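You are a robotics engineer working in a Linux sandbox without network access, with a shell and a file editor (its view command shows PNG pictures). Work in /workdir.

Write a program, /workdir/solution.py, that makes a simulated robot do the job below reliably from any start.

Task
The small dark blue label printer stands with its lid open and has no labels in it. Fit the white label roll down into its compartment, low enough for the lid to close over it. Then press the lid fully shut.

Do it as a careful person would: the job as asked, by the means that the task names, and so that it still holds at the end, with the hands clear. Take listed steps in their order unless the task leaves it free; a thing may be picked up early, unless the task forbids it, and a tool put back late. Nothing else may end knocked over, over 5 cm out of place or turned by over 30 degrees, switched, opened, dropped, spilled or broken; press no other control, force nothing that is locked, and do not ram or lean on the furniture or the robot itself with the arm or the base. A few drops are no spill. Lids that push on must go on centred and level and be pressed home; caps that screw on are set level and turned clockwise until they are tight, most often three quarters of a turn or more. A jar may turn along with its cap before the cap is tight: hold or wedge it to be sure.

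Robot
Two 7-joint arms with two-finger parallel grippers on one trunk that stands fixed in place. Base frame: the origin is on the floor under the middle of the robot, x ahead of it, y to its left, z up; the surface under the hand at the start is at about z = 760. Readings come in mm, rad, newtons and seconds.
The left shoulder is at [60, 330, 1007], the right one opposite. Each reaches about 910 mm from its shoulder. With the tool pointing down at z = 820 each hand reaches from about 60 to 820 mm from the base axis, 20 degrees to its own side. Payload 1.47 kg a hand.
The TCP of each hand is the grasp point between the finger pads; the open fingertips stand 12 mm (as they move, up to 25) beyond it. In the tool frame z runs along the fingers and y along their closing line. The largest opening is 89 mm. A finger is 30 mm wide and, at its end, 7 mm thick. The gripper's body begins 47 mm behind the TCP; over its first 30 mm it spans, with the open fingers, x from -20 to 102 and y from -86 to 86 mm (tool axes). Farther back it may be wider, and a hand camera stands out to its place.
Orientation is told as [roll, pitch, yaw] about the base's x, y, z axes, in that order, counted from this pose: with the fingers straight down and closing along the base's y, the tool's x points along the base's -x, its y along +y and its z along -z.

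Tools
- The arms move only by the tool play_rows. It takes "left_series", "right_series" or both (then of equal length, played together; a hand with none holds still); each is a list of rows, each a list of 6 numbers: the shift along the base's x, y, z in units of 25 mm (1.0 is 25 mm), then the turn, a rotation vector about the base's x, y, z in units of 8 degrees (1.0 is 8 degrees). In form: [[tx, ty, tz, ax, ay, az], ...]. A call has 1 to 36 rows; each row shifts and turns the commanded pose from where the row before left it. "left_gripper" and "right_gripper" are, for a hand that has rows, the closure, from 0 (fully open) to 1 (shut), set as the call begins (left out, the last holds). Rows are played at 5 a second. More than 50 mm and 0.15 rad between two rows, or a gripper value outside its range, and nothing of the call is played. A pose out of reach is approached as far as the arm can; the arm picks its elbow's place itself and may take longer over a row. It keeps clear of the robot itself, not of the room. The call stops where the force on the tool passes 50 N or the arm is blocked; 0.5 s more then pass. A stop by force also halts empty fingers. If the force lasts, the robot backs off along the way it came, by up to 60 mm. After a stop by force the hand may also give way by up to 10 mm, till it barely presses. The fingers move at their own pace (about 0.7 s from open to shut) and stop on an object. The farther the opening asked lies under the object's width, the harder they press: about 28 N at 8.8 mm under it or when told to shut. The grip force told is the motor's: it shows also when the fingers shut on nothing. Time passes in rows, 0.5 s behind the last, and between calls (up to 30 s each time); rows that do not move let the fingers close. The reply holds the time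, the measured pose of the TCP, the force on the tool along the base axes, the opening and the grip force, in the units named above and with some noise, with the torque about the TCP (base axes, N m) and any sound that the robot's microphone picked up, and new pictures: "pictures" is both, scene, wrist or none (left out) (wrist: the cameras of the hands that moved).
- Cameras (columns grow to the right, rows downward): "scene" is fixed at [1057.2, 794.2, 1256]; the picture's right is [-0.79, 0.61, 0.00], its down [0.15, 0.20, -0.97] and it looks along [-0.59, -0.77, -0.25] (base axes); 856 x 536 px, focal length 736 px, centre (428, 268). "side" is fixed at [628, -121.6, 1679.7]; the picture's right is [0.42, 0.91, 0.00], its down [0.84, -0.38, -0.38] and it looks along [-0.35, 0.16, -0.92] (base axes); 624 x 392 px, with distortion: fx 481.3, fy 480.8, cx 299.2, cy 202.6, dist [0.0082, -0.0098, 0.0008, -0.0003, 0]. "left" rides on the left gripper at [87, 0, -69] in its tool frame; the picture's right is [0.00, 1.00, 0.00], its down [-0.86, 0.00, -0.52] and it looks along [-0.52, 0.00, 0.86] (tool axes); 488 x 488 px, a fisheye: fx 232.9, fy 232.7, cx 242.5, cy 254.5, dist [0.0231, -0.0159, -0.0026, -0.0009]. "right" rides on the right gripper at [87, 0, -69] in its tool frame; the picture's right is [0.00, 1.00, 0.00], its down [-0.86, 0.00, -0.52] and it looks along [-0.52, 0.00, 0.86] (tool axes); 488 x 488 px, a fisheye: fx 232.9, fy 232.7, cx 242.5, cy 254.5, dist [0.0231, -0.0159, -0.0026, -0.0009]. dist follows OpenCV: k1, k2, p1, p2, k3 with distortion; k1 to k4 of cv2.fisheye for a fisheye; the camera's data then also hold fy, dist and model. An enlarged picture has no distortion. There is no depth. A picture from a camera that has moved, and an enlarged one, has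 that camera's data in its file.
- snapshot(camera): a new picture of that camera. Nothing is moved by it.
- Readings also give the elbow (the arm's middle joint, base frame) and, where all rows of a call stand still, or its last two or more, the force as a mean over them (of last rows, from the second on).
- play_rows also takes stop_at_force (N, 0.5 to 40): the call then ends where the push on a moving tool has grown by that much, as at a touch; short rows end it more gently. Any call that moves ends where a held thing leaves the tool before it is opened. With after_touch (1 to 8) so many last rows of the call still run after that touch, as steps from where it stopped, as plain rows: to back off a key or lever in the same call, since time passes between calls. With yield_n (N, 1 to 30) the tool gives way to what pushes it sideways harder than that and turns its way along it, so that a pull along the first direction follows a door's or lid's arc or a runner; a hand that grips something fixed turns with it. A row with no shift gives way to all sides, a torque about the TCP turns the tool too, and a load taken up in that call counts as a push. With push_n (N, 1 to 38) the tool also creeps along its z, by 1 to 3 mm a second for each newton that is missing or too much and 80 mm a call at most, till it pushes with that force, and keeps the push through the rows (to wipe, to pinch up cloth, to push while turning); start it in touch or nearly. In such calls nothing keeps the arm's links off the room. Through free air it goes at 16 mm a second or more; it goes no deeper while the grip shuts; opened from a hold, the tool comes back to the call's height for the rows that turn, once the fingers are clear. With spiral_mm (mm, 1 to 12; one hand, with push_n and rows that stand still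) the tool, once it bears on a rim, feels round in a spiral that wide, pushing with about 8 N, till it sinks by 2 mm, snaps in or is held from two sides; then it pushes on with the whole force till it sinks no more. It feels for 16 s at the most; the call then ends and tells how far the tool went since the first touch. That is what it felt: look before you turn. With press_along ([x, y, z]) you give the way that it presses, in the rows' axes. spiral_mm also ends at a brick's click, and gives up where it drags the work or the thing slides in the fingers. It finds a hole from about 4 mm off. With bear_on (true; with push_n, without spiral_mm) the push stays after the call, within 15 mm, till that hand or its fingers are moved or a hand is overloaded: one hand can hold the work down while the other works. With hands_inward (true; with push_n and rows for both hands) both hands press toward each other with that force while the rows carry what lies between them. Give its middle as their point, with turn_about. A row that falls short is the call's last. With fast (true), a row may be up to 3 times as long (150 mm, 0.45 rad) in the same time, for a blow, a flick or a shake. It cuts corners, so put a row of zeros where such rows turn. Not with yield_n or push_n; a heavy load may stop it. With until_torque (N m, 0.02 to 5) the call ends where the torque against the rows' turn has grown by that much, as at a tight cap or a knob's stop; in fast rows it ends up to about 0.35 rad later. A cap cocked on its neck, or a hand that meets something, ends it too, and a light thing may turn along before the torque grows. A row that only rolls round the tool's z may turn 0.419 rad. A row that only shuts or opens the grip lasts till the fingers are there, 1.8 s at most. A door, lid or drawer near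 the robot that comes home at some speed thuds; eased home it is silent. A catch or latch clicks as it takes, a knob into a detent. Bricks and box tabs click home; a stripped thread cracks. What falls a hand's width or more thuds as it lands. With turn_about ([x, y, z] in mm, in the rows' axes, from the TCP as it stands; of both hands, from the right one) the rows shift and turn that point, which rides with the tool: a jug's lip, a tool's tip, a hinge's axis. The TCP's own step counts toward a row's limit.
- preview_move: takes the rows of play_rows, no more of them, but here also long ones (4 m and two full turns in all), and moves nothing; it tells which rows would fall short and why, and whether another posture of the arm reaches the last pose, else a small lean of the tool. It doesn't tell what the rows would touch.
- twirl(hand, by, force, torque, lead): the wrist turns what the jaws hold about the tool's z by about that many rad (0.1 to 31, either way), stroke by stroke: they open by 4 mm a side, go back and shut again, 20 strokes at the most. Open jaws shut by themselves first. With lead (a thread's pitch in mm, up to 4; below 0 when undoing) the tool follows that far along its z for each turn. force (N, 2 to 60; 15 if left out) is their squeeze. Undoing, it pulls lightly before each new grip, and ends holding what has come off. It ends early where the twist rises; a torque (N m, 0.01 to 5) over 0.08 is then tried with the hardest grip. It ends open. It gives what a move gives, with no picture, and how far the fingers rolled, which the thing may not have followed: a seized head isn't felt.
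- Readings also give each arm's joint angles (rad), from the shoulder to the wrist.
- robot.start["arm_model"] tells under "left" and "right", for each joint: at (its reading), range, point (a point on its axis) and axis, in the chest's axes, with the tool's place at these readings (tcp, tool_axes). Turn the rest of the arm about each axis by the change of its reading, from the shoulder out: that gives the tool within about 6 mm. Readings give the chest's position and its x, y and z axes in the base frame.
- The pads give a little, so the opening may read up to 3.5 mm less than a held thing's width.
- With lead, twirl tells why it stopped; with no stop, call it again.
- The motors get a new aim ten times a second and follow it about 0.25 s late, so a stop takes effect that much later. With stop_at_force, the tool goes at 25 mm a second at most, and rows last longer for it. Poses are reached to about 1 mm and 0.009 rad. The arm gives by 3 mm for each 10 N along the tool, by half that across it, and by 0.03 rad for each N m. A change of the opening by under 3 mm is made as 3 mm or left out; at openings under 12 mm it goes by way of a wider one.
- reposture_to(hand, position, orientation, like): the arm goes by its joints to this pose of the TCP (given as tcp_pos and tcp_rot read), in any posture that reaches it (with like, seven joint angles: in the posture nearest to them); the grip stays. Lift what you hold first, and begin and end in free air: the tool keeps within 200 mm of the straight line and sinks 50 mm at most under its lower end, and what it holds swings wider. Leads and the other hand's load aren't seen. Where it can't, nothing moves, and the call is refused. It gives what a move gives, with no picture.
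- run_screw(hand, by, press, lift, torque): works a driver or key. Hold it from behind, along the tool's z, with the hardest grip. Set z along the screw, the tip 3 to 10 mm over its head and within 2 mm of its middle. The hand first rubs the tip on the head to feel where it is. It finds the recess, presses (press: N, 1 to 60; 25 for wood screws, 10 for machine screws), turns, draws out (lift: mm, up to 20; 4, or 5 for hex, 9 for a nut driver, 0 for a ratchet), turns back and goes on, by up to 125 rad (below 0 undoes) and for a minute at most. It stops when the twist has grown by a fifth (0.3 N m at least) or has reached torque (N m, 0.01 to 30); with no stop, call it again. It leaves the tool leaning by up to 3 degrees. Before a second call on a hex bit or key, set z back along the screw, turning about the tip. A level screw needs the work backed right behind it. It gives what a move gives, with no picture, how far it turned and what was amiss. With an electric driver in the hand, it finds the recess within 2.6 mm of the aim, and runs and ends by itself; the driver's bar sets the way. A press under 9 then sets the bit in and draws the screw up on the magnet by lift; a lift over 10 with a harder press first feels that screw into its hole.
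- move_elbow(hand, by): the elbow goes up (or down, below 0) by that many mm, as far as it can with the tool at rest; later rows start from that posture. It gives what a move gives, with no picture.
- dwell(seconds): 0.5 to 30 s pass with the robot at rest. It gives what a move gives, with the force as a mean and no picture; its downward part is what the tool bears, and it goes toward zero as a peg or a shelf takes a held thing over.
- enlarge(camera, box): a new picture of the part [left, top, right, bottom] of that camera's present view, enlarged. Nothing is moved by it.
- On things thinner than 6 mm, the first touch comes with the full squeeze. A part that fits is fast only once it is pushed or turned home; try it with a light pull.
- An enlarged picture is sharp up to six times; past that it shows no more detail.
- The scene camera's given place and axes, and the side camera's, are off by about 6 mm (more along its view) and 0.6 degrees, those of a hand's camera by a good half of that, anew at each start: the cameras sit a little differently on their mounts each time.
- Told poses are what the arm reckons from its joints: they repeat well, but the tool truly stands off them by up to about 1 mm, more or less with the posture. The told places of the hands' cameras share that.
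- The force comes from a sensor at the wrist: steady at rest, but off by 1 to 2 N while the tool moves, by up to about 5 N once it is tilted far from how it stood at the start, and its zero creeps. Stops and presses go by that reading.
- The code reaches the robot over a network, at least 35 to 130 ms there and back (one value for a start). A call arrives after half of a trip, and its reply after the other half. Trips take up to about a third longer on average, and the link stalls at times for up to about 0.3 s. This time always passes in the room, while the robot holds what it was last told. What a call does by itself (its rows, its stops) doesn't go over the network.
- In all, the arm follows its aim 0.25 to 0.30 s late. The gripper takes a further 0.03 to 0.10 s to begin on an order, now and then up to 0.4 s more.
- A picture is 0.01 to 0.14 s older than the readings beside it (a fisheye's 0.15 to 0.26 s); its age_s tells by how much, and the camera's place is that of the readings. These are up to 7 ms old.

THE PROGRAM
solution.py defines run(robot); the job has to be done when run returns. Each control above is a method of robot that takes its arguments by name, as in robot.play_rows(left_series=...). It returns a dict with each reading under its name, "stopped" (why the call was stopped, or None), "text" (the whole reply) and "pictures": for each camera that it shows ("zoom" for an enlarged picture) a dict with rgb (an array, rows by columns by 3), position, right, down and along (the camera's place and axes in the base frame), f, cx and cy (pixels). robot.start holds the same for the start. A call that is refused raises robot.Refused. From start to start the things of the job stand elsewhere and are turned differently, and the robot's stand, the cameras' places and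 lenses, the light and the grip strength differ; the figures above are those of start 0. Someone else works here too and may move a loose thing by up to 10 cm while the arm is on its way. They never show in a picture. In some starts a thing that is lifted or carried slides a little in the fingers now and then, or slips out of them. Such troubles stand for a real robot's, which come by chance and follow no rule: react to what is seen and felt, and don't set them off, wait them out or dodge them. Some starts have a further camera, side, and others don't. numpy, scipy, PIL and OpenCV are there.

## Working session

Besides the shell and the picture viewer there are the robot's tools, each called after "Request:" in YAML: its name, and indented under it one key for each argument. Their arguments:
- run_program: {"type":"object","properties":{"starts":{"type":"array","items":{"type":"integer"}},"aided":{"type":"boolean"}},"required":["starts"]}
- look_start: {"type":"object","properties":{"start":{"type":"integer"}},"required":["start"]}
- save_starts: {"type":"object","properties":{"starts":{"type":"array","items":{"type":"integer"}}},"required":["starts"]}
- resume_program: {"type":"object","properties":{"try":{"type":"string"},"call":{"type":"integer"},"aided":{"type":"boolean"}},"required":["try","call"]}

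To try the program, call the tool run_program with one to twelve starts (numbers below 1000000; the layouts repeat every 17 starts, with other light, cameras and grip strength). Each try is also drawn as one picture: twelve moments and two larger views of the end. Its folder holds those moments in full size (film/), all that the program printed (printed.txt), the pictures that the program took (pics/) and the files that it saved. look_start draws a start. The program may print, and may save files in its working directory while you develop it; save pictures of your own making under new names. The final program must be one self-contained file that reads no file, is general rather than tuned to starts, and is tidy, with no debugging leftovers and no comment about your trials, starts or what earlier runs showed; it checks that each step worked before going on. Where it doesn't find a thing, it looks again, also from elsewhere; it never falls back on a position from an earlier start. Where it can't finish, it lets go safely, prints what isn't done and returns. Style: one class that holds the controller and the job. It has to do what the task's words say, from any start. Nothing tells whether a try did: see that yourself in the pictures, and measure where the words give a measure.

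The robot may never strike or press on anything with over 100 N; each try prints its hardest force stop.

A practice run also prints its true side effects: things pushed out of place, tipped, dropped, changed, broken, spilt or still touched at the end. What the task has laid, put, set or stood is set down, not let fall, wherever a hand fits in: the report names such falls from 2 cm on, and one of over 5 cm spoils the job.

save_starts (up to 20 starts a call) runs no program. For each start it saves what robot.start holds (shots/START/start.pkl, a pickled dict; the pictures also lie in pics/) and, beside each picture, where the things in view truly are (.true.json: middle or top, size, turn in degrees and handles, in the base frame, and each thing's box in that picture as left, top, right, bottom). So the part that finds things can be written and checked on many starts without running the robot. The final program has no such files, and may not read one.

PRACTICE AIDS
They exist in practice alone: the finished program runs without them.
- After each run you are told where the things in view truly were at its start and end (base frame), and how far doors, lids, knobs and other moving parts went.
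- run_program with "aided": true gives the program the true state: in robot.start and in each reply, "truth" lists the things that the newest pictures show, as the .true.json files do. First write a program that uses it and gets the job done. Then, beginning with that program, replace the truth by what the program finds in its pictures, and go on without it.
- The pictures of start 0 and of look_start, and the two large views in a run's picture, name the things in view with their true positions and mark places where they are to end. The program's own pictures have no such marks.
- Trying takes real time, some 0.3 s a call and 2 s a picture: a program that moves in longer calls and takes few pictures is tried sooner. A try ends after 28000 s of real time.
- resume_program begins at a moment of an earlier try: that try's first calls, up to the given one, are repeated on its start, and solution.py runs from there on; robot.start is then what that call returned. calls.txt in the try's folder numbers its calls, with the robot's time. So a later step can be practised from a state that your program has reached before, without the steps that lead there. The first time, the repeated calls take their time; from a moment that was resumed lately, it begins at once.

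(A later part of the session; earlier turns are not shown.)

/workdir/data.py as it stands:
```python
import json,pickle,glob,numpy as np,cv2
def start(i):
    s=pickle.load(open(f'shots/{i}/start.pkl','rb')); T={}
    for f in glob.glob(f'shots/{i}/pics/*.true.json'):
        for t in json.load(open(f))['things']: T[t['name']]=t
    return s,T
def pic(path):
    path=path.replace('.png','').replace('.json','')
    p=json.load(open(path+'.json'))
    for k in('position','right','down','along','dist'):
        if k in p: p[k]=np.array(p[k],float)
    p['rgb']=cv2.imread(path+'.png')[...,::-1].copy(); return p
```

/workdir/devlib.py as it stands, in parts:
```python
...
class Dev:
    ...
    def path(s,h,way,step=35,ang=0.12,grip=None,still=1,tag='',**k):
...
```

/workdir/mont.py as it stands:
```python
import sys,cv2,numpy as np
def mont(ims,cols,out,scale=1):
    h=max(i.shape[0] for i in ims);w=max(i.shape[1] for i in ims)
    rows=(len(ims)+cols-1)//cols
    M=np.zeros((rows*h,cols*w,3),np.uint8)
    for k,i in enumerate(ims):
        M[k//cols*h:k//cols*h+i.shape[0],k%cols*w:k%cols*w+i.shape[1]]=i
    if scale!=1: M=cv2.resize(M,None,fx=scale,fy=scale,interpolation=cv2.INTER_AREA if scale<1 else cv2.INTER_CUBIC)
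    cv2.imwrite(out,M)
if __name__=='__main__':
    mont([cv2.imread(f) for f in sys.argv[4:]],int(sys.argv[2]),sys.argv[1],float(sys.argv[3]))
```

View /workdir/tmp/a.png

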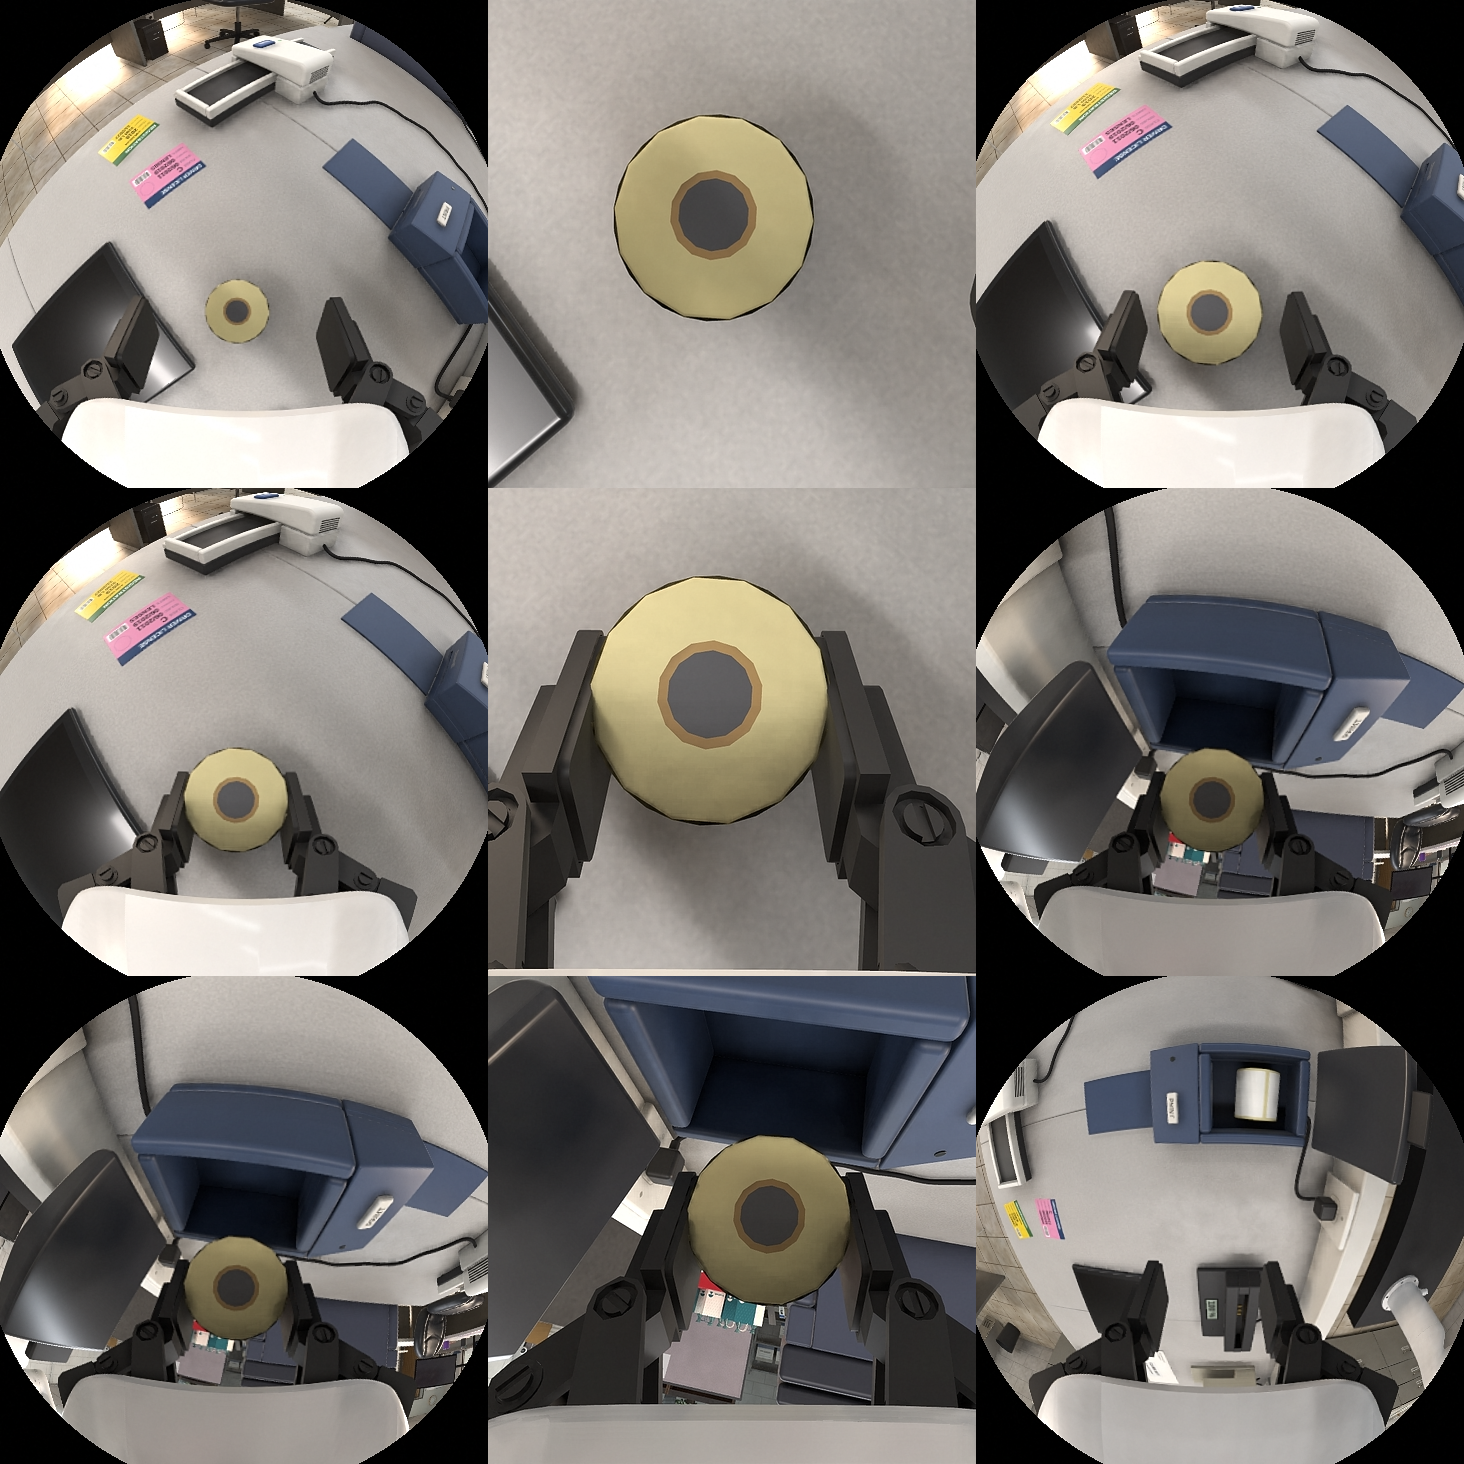

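```bash
cd /workdir && python3 -c "
from data import *
for i in range(17):
    s,T=start(i)
    r=T.get('label roll',{}).get('centre'); b=T.get('label printer roll bay',{}).get('top')
    print(i,r,b,list(s['pictures']),np.round(s['pictures']['scene']['position']),s['left_tcp_pos'],s['right_tcp_pos'])
s,T=start(0); print([k for k in s]); print(s['arm_model']['left'])
"
```

```text
0 [561.0, 22.0, 788.0] [513.0, -80.0, 775.0] ['scene', 'right', 'left', 'side'] [1057.  794. 1256.] [371.1, 124.7, 1154.1] [356.8, -161.5, 1121.2]
1 [581.0, 173.0, 788.0] [513.0, -30.0, 775.0] ['scene', 'right', 'left', 'side'] [ 998. -357. 1143.] [368.7, 131.9, 1101.6] [371.4, -123.5, 1148.6]
2 [824.0, 130.0, 789.0] [513.0, -80.0, 775.0] ['scene', 'right', 'left', 'side'] [1244. -761. 1307.] [460.0, 655.8, 1094.7] [356.7, -161.0, 1137.8]
3 [685.0, 253.0, 788.0] [563.0, -130.0, 775.0] ['scene', 'right', 'left', 'side'] [1008.  610. 1105.] [359.4, 154.5, 1153.5] [389.5, -249.3, 1099.7]
4 [632.0, 190.0, 788.0] [513.0, -80.0, 775.0] ['scene', 'right', 'left', 'side'] [1263.   83. 1238.] [454.3, 663.2, 1062.7] [365.0, -142.6, 1153.5]
5 [512.0, 128.0, 788.0] [513.0, -80.0, 775.0] ['scene', 'right', 'left', 'side'] [ 989. -381. 1187.] [363.5, 146.1, 1126.2] [361.5, -150.5, 1181.0]
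6 [671.0, 194.0, 788.0] [463.0, -30.0, 775.0] ['scene', 'right', 'left', 'side'] [1092.  440. 1147.] [344.0, 187.2, 1137.0] [363.9, -144.1, 1181.7]
7 [515.0, 165.0, 788.0] [463.0, -30.0, 775.0] ['scene', 'right', 'left', 'side'] [ 850. -452. 1201.] [361.7, 149.8, 1127.4] [368.8, -131.7, 1115.8]
8 [607.0, 152.0, 788.0] [563.0, -30.0, 775.0] ['scene', 'right', 'left', 'side'] [1025. -402. 1092.] [344.0, 186.9, 1179.5] [360.7, -152.2, 1154.9]
9 [649.0, 133.0, 788.0] [513.0, -30.0, 775.0] ['scene', 'right', 'left', 'side'] [1275. -587. 1375.] [414.9, 206.3, 1163.8] [355.4, -165.1, 1104.5]
10 [584.0, 132.0, 788.0] [463.0, -30.0, 775.0] ['scene', 'right', 'left', 'side'] [ 916.  467. 1254.] [366.8, 136.8, 1149.6] [369.3, -129.7, 1109.8]
11 [715.0, 85.0, 788.0] [513.0, -80.0, 775.0] ['scene', 'right', 'left', 'side'] [ 966. -522. 1281.] [359.5, 155.2, 1134.3] [361.1, -152.0, 1186.1]
12 [794.0, 155.0, 788.0] [563.0, -80.0, 775.0] ['scene', 'right', 'left', 'side'] [1059.  573. 1216.] [357.8, 160.0, 1119.3] [356.9, -158.9, 1181.6]
13 [695.0, 151.0, 788.0] [513.0, -80.0, 775.0] ['scene', 'right', 'left', 'side'] [ 679. -680. 1282.] [361.9, 150.2, 1145.7] [363.1, -146.1, 1104.6]
14 [602.0, 65.0, 788.0] [513.0, -80.0, 775.0] ['scene', 'right', 'left', 'side'] [ 755.  593. 1206.] [366.0, 138.0, 1187.0] [353.9, -167.0, 1123.2]
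15 [745.0, 73.0, 788.0] [563.0, -80.0, 775.0] ['scene', 'right', 'left', 'side'] [1054. -564. 1147.] [373.3, 118.4, 1116.9] [338.1, -197.5, 1133.8]
16 [740.0, 101.0, 788.0] [513.0, -30.0, 775.0] ['scene', 'right', 'left', 'side'] [1377.  686. 1210.] [356.0, 163.6, 1118.7] [372.4, -121.4, 1100.9]
['stopped', 'text', 'clock', 'left_tcp_pos', 'left_tcp_rot', 'left_wrist_force', 'left_ft_torque', 'left_width', 'left_gripper_force', 'left_joint angles', 'left_elbow', 'right_tcp_pos', 'right_tcp_rot', 'right_wrist_force', 'right_ft_torque', 'right_width', 'right_gripper_force', 'right_joint angles', 'right_elbow', 'chest position', 'chest axes', 'pictures', 'arm_model']
{'at': [0.83689, -0.31992, -0.19722, 1.81933, -0.06178, 1.63607, -2.4953], 'range': [[-3.05433, 3.05433], [-2.02458, 2.05949], [-3.05433, 3.05433], [-0.05236, 3.15905], [-3.05433, 3.05433], [-1.65806, 3.10669], [-3.05433, 3.05433]], 'point': [[60.0, 330.0, 0.0], [60.0, 330.0, 0.0], [-1.7, 398.4, 278.1], [38.7, 369.0, 294.3], [310.5, 170.3, 393.9], [310.5, 170.3, 393.9], [371.3, 124.6, 296.9]], 'axis': [[0.0, 0.0, -1.0], [0.7425, 0.6698, 0.0], [0.2106, -0.2335, -0.9493], [0.6036, 0.7949, -0.0616], [-0.7972, 0.6002, -0.0653], [0.6015, 0.7989, 0.0], [0.0, 0.0, 1.0]], 'slides': [False, False, False, False, False, False, False], 'tcp': [371.3, 124.6, 147.1], 'tool_axes': [[-1.0, -0.001, 0.0], [-0.001, 1.0, 0.0], [0.0, 0.0, -1.0]]}
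```

```bash
cd /workdir && cat > tmp/col.py <<'E'
import sys; sys.path.insert(0,'.')
import numpy as np,cv2,glob
from data import *
np.set_printoptions(precision=2,suppress=True,linewidth=200)
def project(p,P):
    d=(np.asarray(P,float)-p['position'])@np.c_[p['right'],p['down'],p['along']]
    r=np.hypot(d[...,0],d[...,1])+1e-9; t=np.arctan2(r,d[...,2]); k=p.get('dist')
    if p.get('model')=='fisheye': s=t*(1+k[0]*t**2+k[1]*t**4+k[2]*t**6+k[3]*t**8)
    else:
        s=np.tan(np.minimum(t,1.2))
        if k is not None: s=s*(1+k[0]*s**2+k[1]*s**4)
    return d[...,:2]*(s/r)[...,None]*[p['f'],p.get('fy',p['f'])]+[p['cx']-.5,p['cy']-.5]
def tint(p):
    L=np.log(cv2.GaussianBlur(p['rgb'].astype(np.float32),(0,0),.7)+8)
    T=np.dstack([L[...,0]-L[...,1],L[...,2]-L[...,1],L[...,1]])
    return T
for i in range(17):
    s,T=start(i); c=np.array(T['label roll']['centre'])+[0,0,28.5]; b=np.array(T['label printer roll bay']['top'])-[0,0,15]
    out=[]
    for cam in('scene','side','left'):
        p=s['pictures'][cam]; t=tint(p); f=t.reshape(-1,3)[::7]
        ref=np.median(f[(f[:,2]>np.percentile(f[:,2],60))&(f[:,2]<5.5)],0)
        u=project(p,c).round().astype(int); H,W=t.shape[:2]
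        if not(10<u[0]<W-10 and 10<u[1]<H-10): out.append(cam+' -'); continue
        w=(t[max(0,u[1]-20):u[1]+20,max(0,u[0]-25):u[0]+25]-ref).reshape(-1,3)
        y=w[(w[:,1]<-.13)&(w[:,2]>-.3)]
        out.append('%s ref%s face%s n%d'%(cam,ref,np.median(y,0) if len(y) else '',len(y)))
    print(i,' | '.join(out))
for f in ['016_left','022_left','027_left','028_left']:
    p=pic('runs/007_start13/pics/'+f); t=tint(p); g=t.reshape(-1,3)[::7]
    ref=np.median(g[(g[:,2]>np.percentile(g[:,2],60))&(g[:,2]<5.5)],0)
    print(f,ref); print((t[255:375:6,236]-ref).T)
E
python3 tmp/col.py
```

```text
0 scene ref[ 0.01 -0.08  5.16] face[ 0.04 -0.24  0.12] n485 | side ref[ 0.01 -0.09  5.12] face[ 0.03 -0.24  0.05] n517 | left ref[ 0.02 -0.1   5.08] face[ 0.03 -0.22  0.16] n300
1 scene ref[ 0.01 -0.04  5.16] face[ 0.03 -0.23  0.14] n585 | side ref[ 0.04 -0.04  5.14] face[ 0.03 -0.23  0.14] n436 | left ref[ 0.03 -0.05  5.01] face[ 0.03 -0.22  0.23] n319
2 scene ref[0.01 0.01 5.18] face[ 0.04 -0.22  0.15] n427 | side ref[-0.04  0.02  5.2 ] face[ 0.03 -0.22  0.17] n335 | left ref[ 0.03 -0.02  5.15] face[ 0.03 -0.19  0.13] n181
3 scene ref[ 0.   -0.03  5.12] face[ 0.04 -0.25  0.17] n1089 | side ref[-0.   -0.03  5.14] face[ 0.03 -0.23  0.13] n481 | left ref[-0.01 -0.04  4.99] face[ 0.03 -0.21  0.22] n212
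4 scene ref[ 0.03 -0.05  5.01] face[ 0.04 -0.24  0.16] n1009 | side ref[ 0.   -0.02  5.07] face[ 0.03 -0.22  0.11] n330 | left ref[ 0.03 -0.06  5.24] face[ 0.02 -0.18  0.15] n128
5 scene ref[ 0.03 -0.08  5.15] face[ 0.01 -0.22  0.12] n695 | side ref[-0.05 -0.04  5.19] face[ 0.04 -0.23  0.02] n295 | left ref[ 0.   -0.07  5.08] face[ 0.03 -0.22  0.2 ] n378
6 scene ref[ 0.04 -0.08  5.11] face[ 0.03 -0.25  0.09] n1171 | side ref[ 0.01 -0.07  5.15] face[ 0.04 -0.24  0.07] n493 | left ref[-0.03 -0.05  5.08] face[ 0.03 -0.2   0.19] n195
7 scene ref[ 0.   -0.04  5.14] face[ 0.03 -0.23  0.15] n502 | side ref[ 0.03 -0.05  5.25] face[ 0.03 -0.23  0.02] n502 | left ref[-0.01 -0.02  5.01] face[ 0.03 -0.22  0.19] n383
8 scene ref[ 0.03 -0.06  5.37] face[ 0.01 -0.22  0.14] n541 | side ref[ 0.04 -0.06  5.29] face[ 0.03 -0.23  0.12] n512 | left ref[ 0.04 -0.05  5.14] face[ 0.02 -0.2   0.23] n231
9 scene ref[-0.02  0.02  5.17] face[ 0.03 -0.23  0.13] n470 | side ref[ 0.01 -0.02  5.16] face[ 0.03 -0.24  0.04] n506 | left ref[ 0.03 -0.01  4.93] face[ 0.03 -0.21  0.18] n257
10 scene ref[ 0.   -0.07  4.97] face[ 0.04 -0.26  0.17] n1222 | side ref[-0.   -0.07  5.2 ] face[ 0.03 -0.25  0.02] n567 | left ref[ 0.05 -0.11  4.94] face[ 0.03 -0.22  0.19] n299
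11 scene ref[ 0.03 -0.07  4.97] face[ 0.03 -0.25  0.16] n814 | side ref[ 0.04 -0.07  5.15] face[ 0.03 -0.24  0.06] n419 | left ref[ 0.04 -0.08  4.9 ] face[ 0.03 -0.21  0.22] n184
12 scene ref[ 0.05 -0.08  5.06] face[ 0.04 -0.25  0.15] n1266 | side ref[ 0.03 -0.07  5.06] face[ 0.03 -0.22  0.13] n324 | left ref[ 0.03 -0.07  4.94] face[ 0.04 -0.19  0.27] n137
13 scene ref[ 0.02 -0.02  5.18] face[ 0.03 -0.22  0.17] n553 | side ref[ 0.08 -0.04  5.2 ] face[ 0.03 -0.23  0.06] n467 | left ref[ 0.03 -0.04  5.13] face[ 0.03 -0.2   0.22] n189
14 scene ref[-0.01 -0.05  5.09] face[ 0.04 -0.24  0.23] n1147 | side ref[-0.02 -0.07  5.28] face[ 0.03 -0.23  0.03] n310 | left ref[ 0.02 -0.08  5.05] face[ 0.03 -0.21  0.19] n238
15 scene ref[ 0.01 -0.02  5.13] face[ 0.03 -0.23  0.19] n691 | side ref[ 0.04 -0.05  5.33] face[ 0.03 -0.22  0.14] n340 | left ref[ 0.04 -0.06  5.12] face[ 0.03 -0.19  0.23] n166
16 scene ref[ 0.04 -0.07  5.39] face[ 0.01 -0.23  0.12] n506 | side ref[ 0.04 -0.07  5.24] face[ 0.03 -0.23  0.08] n366 | left ref[ 0.01 -0.05  5.19] face[ 0.02 -0.18  0.24] n151
016_left [ 0.03 -0.03  5.29]
[[ 0.    0.    0.01  0.01  0.03  0.04  0.03  0.08 -0.01 -0.02 -0.02  0.06  0.03  0.03  0.03 -0.   -0.   -0.   -0.   -0.  ]
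 [-0.01 -0.01 -0.01 -0.01 -0.13 -0.26 -0.26 -0.29  0.04  0.05  0.05 -0.06 -0.28 -0.27 -0.28  0.    0.    0.   -0.    0.  ]
 [-0.11 -0.14 -0.18 -0.25 -0.33 -0.   -0.04 -0.23 -0.93 -0.97 -0.98 -0.97 -0.2  -0.19 -0.19 -0.08 -0.09 -0.04 -0.03 -0.01]]
022_left [ 0.03 -0.03  5.25]
[[ 0.    0.04  0.04  0.03  0.03  0.03  0.14 -0.02 -0.02 -0.02 -0.01 -0.02 -0.01  0.16  0.04  0.03  0.04  0.04  0.06  0.01]
 [-0.   -0.24 -0.26 -0.25 -0.25 -0.25 -0.31  0.05  0.05  0.05  0.05  0.04  0.03 -0.32 -0.27 -0.26 -0.26 -0.26 -0.23 -0.01]
 [-0.17 -0.03  0.07  0.07  0.07  0.07 -0.3  -0.68 -0.69 -0.69 -0.74 -0.74 -0.79 -0.54 -0.26 -0.33 -0.37 -0.45 -1.17 -0.72]]
027_left [ 0.03 -0.04  5.08]
[[-0.25  0.04  0.05  0.05  0.05  0.06  0.17 -0.02 -0.01  0.01  0.01 -0.    0.01  0.16  0.05  0.05  0.05  0.04  0.04 -0.  ]
 [ 0.36 -0.24 -0.29 -0.29 -0.29 -0.29 -0.33  0.02  0.01  0.01  0.03  0.01  0.01 -0.37 -0.29 -0.28 -0.28 -0.29 -0.21 -0.  ]
 [-1.92 -0.4  -0.06 -0.09 -0.16 -0.23 -0.68 -1.07 -1.07 -1.08 -1.13 -1.11 -1.17 -0.81 -0.47 -0.53 -0.62 -0.71 -1.16 -0.59]]
028_left [ 0.03 -0.04  5.09]
[[-0.3   0.05  0.05  0.05  0.05  0.05  0.17 -0.01 -0.    0.    0.02 -0.01  0.02  0.16  0.05  0.05  0.05  0.05  0.04 -0.01]
 [ 0.35 -0.25 -0.29 -0.29 -0.29 -0.29 -0.33  0.02  0.02  0.02  0.03  0.01  0.01 -0.35 -0.3  -0.28 -0.29 -0.29 -0.21 -0.  ]
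 [-1.9  -0.41 -0.07 -0.09 -0.16 -0.22 -0.68 -1.06 -1.07 -1.08 -1.13 -1.12 -1.17 -0.8  -0.47 -0.53 -0.64 -0.72 -1.14 -0.55]]
```

```bash
cd /workdir && cut -c1-210 runs/007_start13/printed.txt | tail -62; P=runs/007_start13/pics; python3 mont.py tmp/a.png 3 1 $P/060_left.png $P/061_zoom.png $P/039_zoom.png; python3 mont.py tmp/b.png 1 1 $P/062_zoom.png
```

```text
   truth label roll {'centre': [522.0, -85.0, 876.0], 'tilt': 75, 'yaw': 168.0, 'foot_top_z': [837.0, 915.0]}
   truth label printer cover {'centre': [427.0, -80.0, 887.0], 'now': 105.0, 'handles': [[411.0, -80.0, 953.0]]}
   truth label printer roll bay {'top': [513.0, -80.0, 775.0], 'yaw': 90.0}
 34.6 [515.3, -67.4, 862.7] [-11.5 -29.6 -83.9] F [0.1, -0.1, -0.9] w 47.7 27.8 | []
down to [514.7069072  -68.         823.05163358] 38.4 [515.2, -67.0, 823.1] [-11.4 -29.5 -84.3] F [-1.0, 0.1, -0.2] w 47.7 27.9 | ['stopped in row 16 (left hand): the force on the tool changed by as much as was
   truth label roll {'centre': [512.0, -84.0, 806.0], 'tilt': 75, 'yaw': 168.0, 'foot_top_z': [767.0, 845.0]}
   truth label printer cover {'centre': [427.0, -80.0, 887.0], 'now': 105.0, 'handles': [[411.0, -80.0, 953.0]]}
   truth label printer roll bay {'top': [513.0, -80.0, 775.0], 'yaw': 90.0}
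grip 53 40.2 [514.5, -68.3, 823.9] [-11.4 -29.1 -84.2] F [-3.2, 0.4, 1.7] w 52.0 0.0 | []
   truth label roll {'centre': [507.0, -80.0, 799.0], 'tilt': 90, 'yaw': 178.0, 'foot_top_z': [765.0, 833.0]}
   truth label printer cover {'centre': [427.0, -80.0, 887.0], 'now': 105.0, 'handles': [[412.0, -80.0, 953.0]]}
   truth label printer roll bay {'top': [513.0, -80.0, 775.0], 'yaw': 90.0}
 42.7 [523.6, -57.3, 882.1] [-11.4 -29.6 -84.3] F [0.0, -0.2, 0.0] w 52.5 0.0 | []
   truth label roll {'centre': [507.0, -80.0, 799.0], 'tilt': 90, 'yaw': 178.0, 'foot_top_z': [765.0, 833.0]}
   truth label printer cover {'centre': [428.0, -80.0, 887.0], 'now': 105.0, 'handles': [[412.0, -79.0, 953.0]]}
   truth label printer roll bay {'top': [514.0, -80.0, 775.0], 'yaw': 90.0}
 49.2 [552.8, 20.5, 1006.4] [-0.4  0.  89.9] F [0.2, -0.1, 0.0] w 52.5 0.2 | []
    joints [1.054, 0.429, -0.637, 1.449, 0.255, 1.342, -1.169]
   truth label roll {'centre': [507.0, -80.0, 799.0], 'tilt': 90, 'yaw': 178.0, 'foot_top_z': [765.0, 833.0]}
   truth label printer cover {'centre': [428.0, -80.0, 887.0], 'now': 105.0, 'handles': [[412.0, -79.0, 953.0]]}
   truth label printer roll bay {'top': [514.0, -80.0, 775.0], 'yaw': 90.0}
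 51.4 [378.4, -79.8, 1012.6] [ 0.   0.2 89.9] F [0.5, 0.2, -0.4] w 0.0 22.5 | []
 52.7 [382.7, -79.9, 956.3] [ 0.2 -0.2 90. ] F [0.2, 0.0, 0.1] w 0.0 22.3 | []
 54.4 [401.3, -80.0, 947.4] [ 0.2 -0.2 90. ] F [-0.1, -0.2, 0.0] w 0.0 22.8 | []
   truth label printer cover {'centre': [430.0, -80.0, 889.0], 'now': 102.0, 'handles': [[418.0, -80.0, 955.0]]}
 56.3 [426.7, -80.2, 957.1] [-0.5  0.1 89.9] F [-0.5, 0.1, 0.1] w 0.0 22.5 | []
   truth label printer cover {'centre': [443.0, -80.0, 892.0], 'now': 89.4, 'handles': [[446.0, -80.0, 959.0]]}
 58.3 [452.7, -80.5, 960.5] [ 0.2 -0.2 90. ] F [0.0, -0.2, -0.1] w 0.0 22.3 | []
   truth label printer cover {'centre': [457.0, -80.0, 893.0], 'now': 76.8, 'handles': [[474.0, -80.0, 957.0]]}
 60.2 [480.0, -80.0, 958.1] [ 0.   0.3 90.4] F [-0.2, 0.1, -0.2] w 0.0 22.4 | []
   truth label printer cover {'centre': [470.0, -80.0, 890.0], 'now': 64.4, 'handles': [[500.0, -80.0, 950.0]]}
 62.2 [504.5, -79.6, 947.2] [ 0.1 -0.2 89.9] F [-0.3, -0.1, 0.1] w 0.0 22.9 | []
   truth label printer cover {'centre': [484.0, -80.0, 884.0], 'now': 50.0, 'handles': [[528.0, -80.0, 934.0]]}
 64.2 [526.9, -79.7, 930.8] [ 0.   0.2 89.9] F [-0.1, -0.1, 0.0] w 0.0 22.7 | []
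   truth label printer cover {'centre': [496.0, -80.0, 875.0], 'now': 35.6, 'handles': [[551.0, -80.0, 912.0]]}
 65.9 [537.9, -80.7, 917.0] [ 0.   0.2 89.9] F [-0.1, 0.0, 0.1] w 0.0 22.8 | []
   truth label printer cover {'centre': [502.0, -80.0, 867.0], 'now': 26.3, 'handles': [[563.0, -80.0, 896.0]]}
 67.5 [547.1, -79.5, 901.0] [ 0.1 -0.2 89.9] F [-0.1, 0.1, 0.1] w 0.0 22.5 | []
   truth label printer cover {'centre': [508.0, -80.0, 858.0], 'now': 16.0, 'handles': [[572.0, -80.0, 875.0]]}
 71.5 [552.4, -79.7, 874.4] [-0.1 -0.2 90.2] F [0.6, -0.3, 0.5] w 0.0 22.4 | ['heard: click', 'stopped in row 17 (left hand): the force on the tool changed by as much as was asked; the commanded pose now l']
   truth label roll {'centre': [507.0, -80.0, 799.0], 'tilt': 90, 'yaw': 178.0, 'foot_top_z': [765.0, 833.0]}
   truth label printer cover {'centre': [513.0, -80.0, 842.0], 'now': -0.0, 'handles': [[580.0, -80.0, 840.0]]}
   truth label printer roll bay {'top': [514.0, -80.0, 775.0], 'yaw': 90.0}
push 5 73.5 [552.0, -79.7, 874.0] [-0.4 -0.2 90.2] F [0.8, 1.1, 4.2] w 0.0 23.0 | []
   truth label printer cover {'centre': [513.0, -80.0, 842.0], 'now': -0.0, 'handles': [[580.0, -80.0, 840.0]]}
push 10 75.3 [552.6, -80.1, 873.4] [-0.5  0.  90.2] F [-1.0, 1.5, 9.3] w 0.0 23.1 | []
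   truth label printer cover {'centre': [513.0, -80.0, 842.0], 'now': -0.0, 'handles': [[580.0, -80.0, 840.0]]}
push 15 77.2 [553.5, -80.3, 873.2] [-0.6  0.1 90.2] F [-3.1, 3.3, 15.5] w 0.0 22.4 | []
   truth label printer cover {'centre': [513.0, -80.0, 842.0], 'now': -0.0, 'handles': [[580.0, -80.0, 840.0]]}
push 25 79.1 [554.7, -81.0, 872.5] [-0.9  0.2 90.3] F [-4.7, 5.3, 25.7] w 0.0 22.9 | []
   truth label printer cover {'centre': [513.0, -80.0, 842.0], 'now': -0.0, 'handles': [[580.0, -80.0, 840.0]]}
 80.6 [549.8, -78.9, 932.2] [ 0.5 -0.1 90.1] F [0.0, 0.1, -0.2] w 0.0 22.6 | []
   truth label roll {'centre': [507.0, -80.0, 799.0], 'tilt': 90, 'yaw': 178.0, 'foot_top_z': [765.0, 833.0]}
   truth label printer cover {'centre': [513.0, -80.0, 842.0], 'now': -0.0, 'handles': [[580.0, -80.0, 840.0]]}
   truth label printer roll bay {'top': [514.0, -80.0, 775.0], 'yaw': 90.0}
 81.6 [553.2, -79.7, 951.9] [ 0.1 -0.3 90.1] F [0.2, 0.0, -0.2] w 0.0 23.0 | []
 82.9 [552.9, -79.9, 892.3] [-0.1  0.2 89.7] F [0.1, 0.0, 0.0] w 0.0 22.7 | []
 85.9 [552.8, -79.9, 874.1] [-0.1  0.1 90.2] F [0.6, 0.1, 0.6] w 0.0 22.8 | ['stopped in row 12 (left hand): the force on the tool changed by as much as was asked; the commanded pose now l']
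   truth label roll {'centre': [507.0, -80.0, 799.0], 'tilt': 90, 'yaw': 178.0, 'foot_top_z': [765.0, 833.0]}
   truth label printer cover {'centre': [513.0, -80.0, 842.0], 'now': -0.0, 'handles': [[580.0, -80.0, 840.0]]}
   truth label printer roll bay {'top': [514.0, -80.0, 775.0], 'yaw': 90.0}
 88.0 [552.8, 20.6, 1022.2] [ 0.1 -0.2 90. ] F [0.3, -0.2, -0.3] w 88.8 0.1 | []
```

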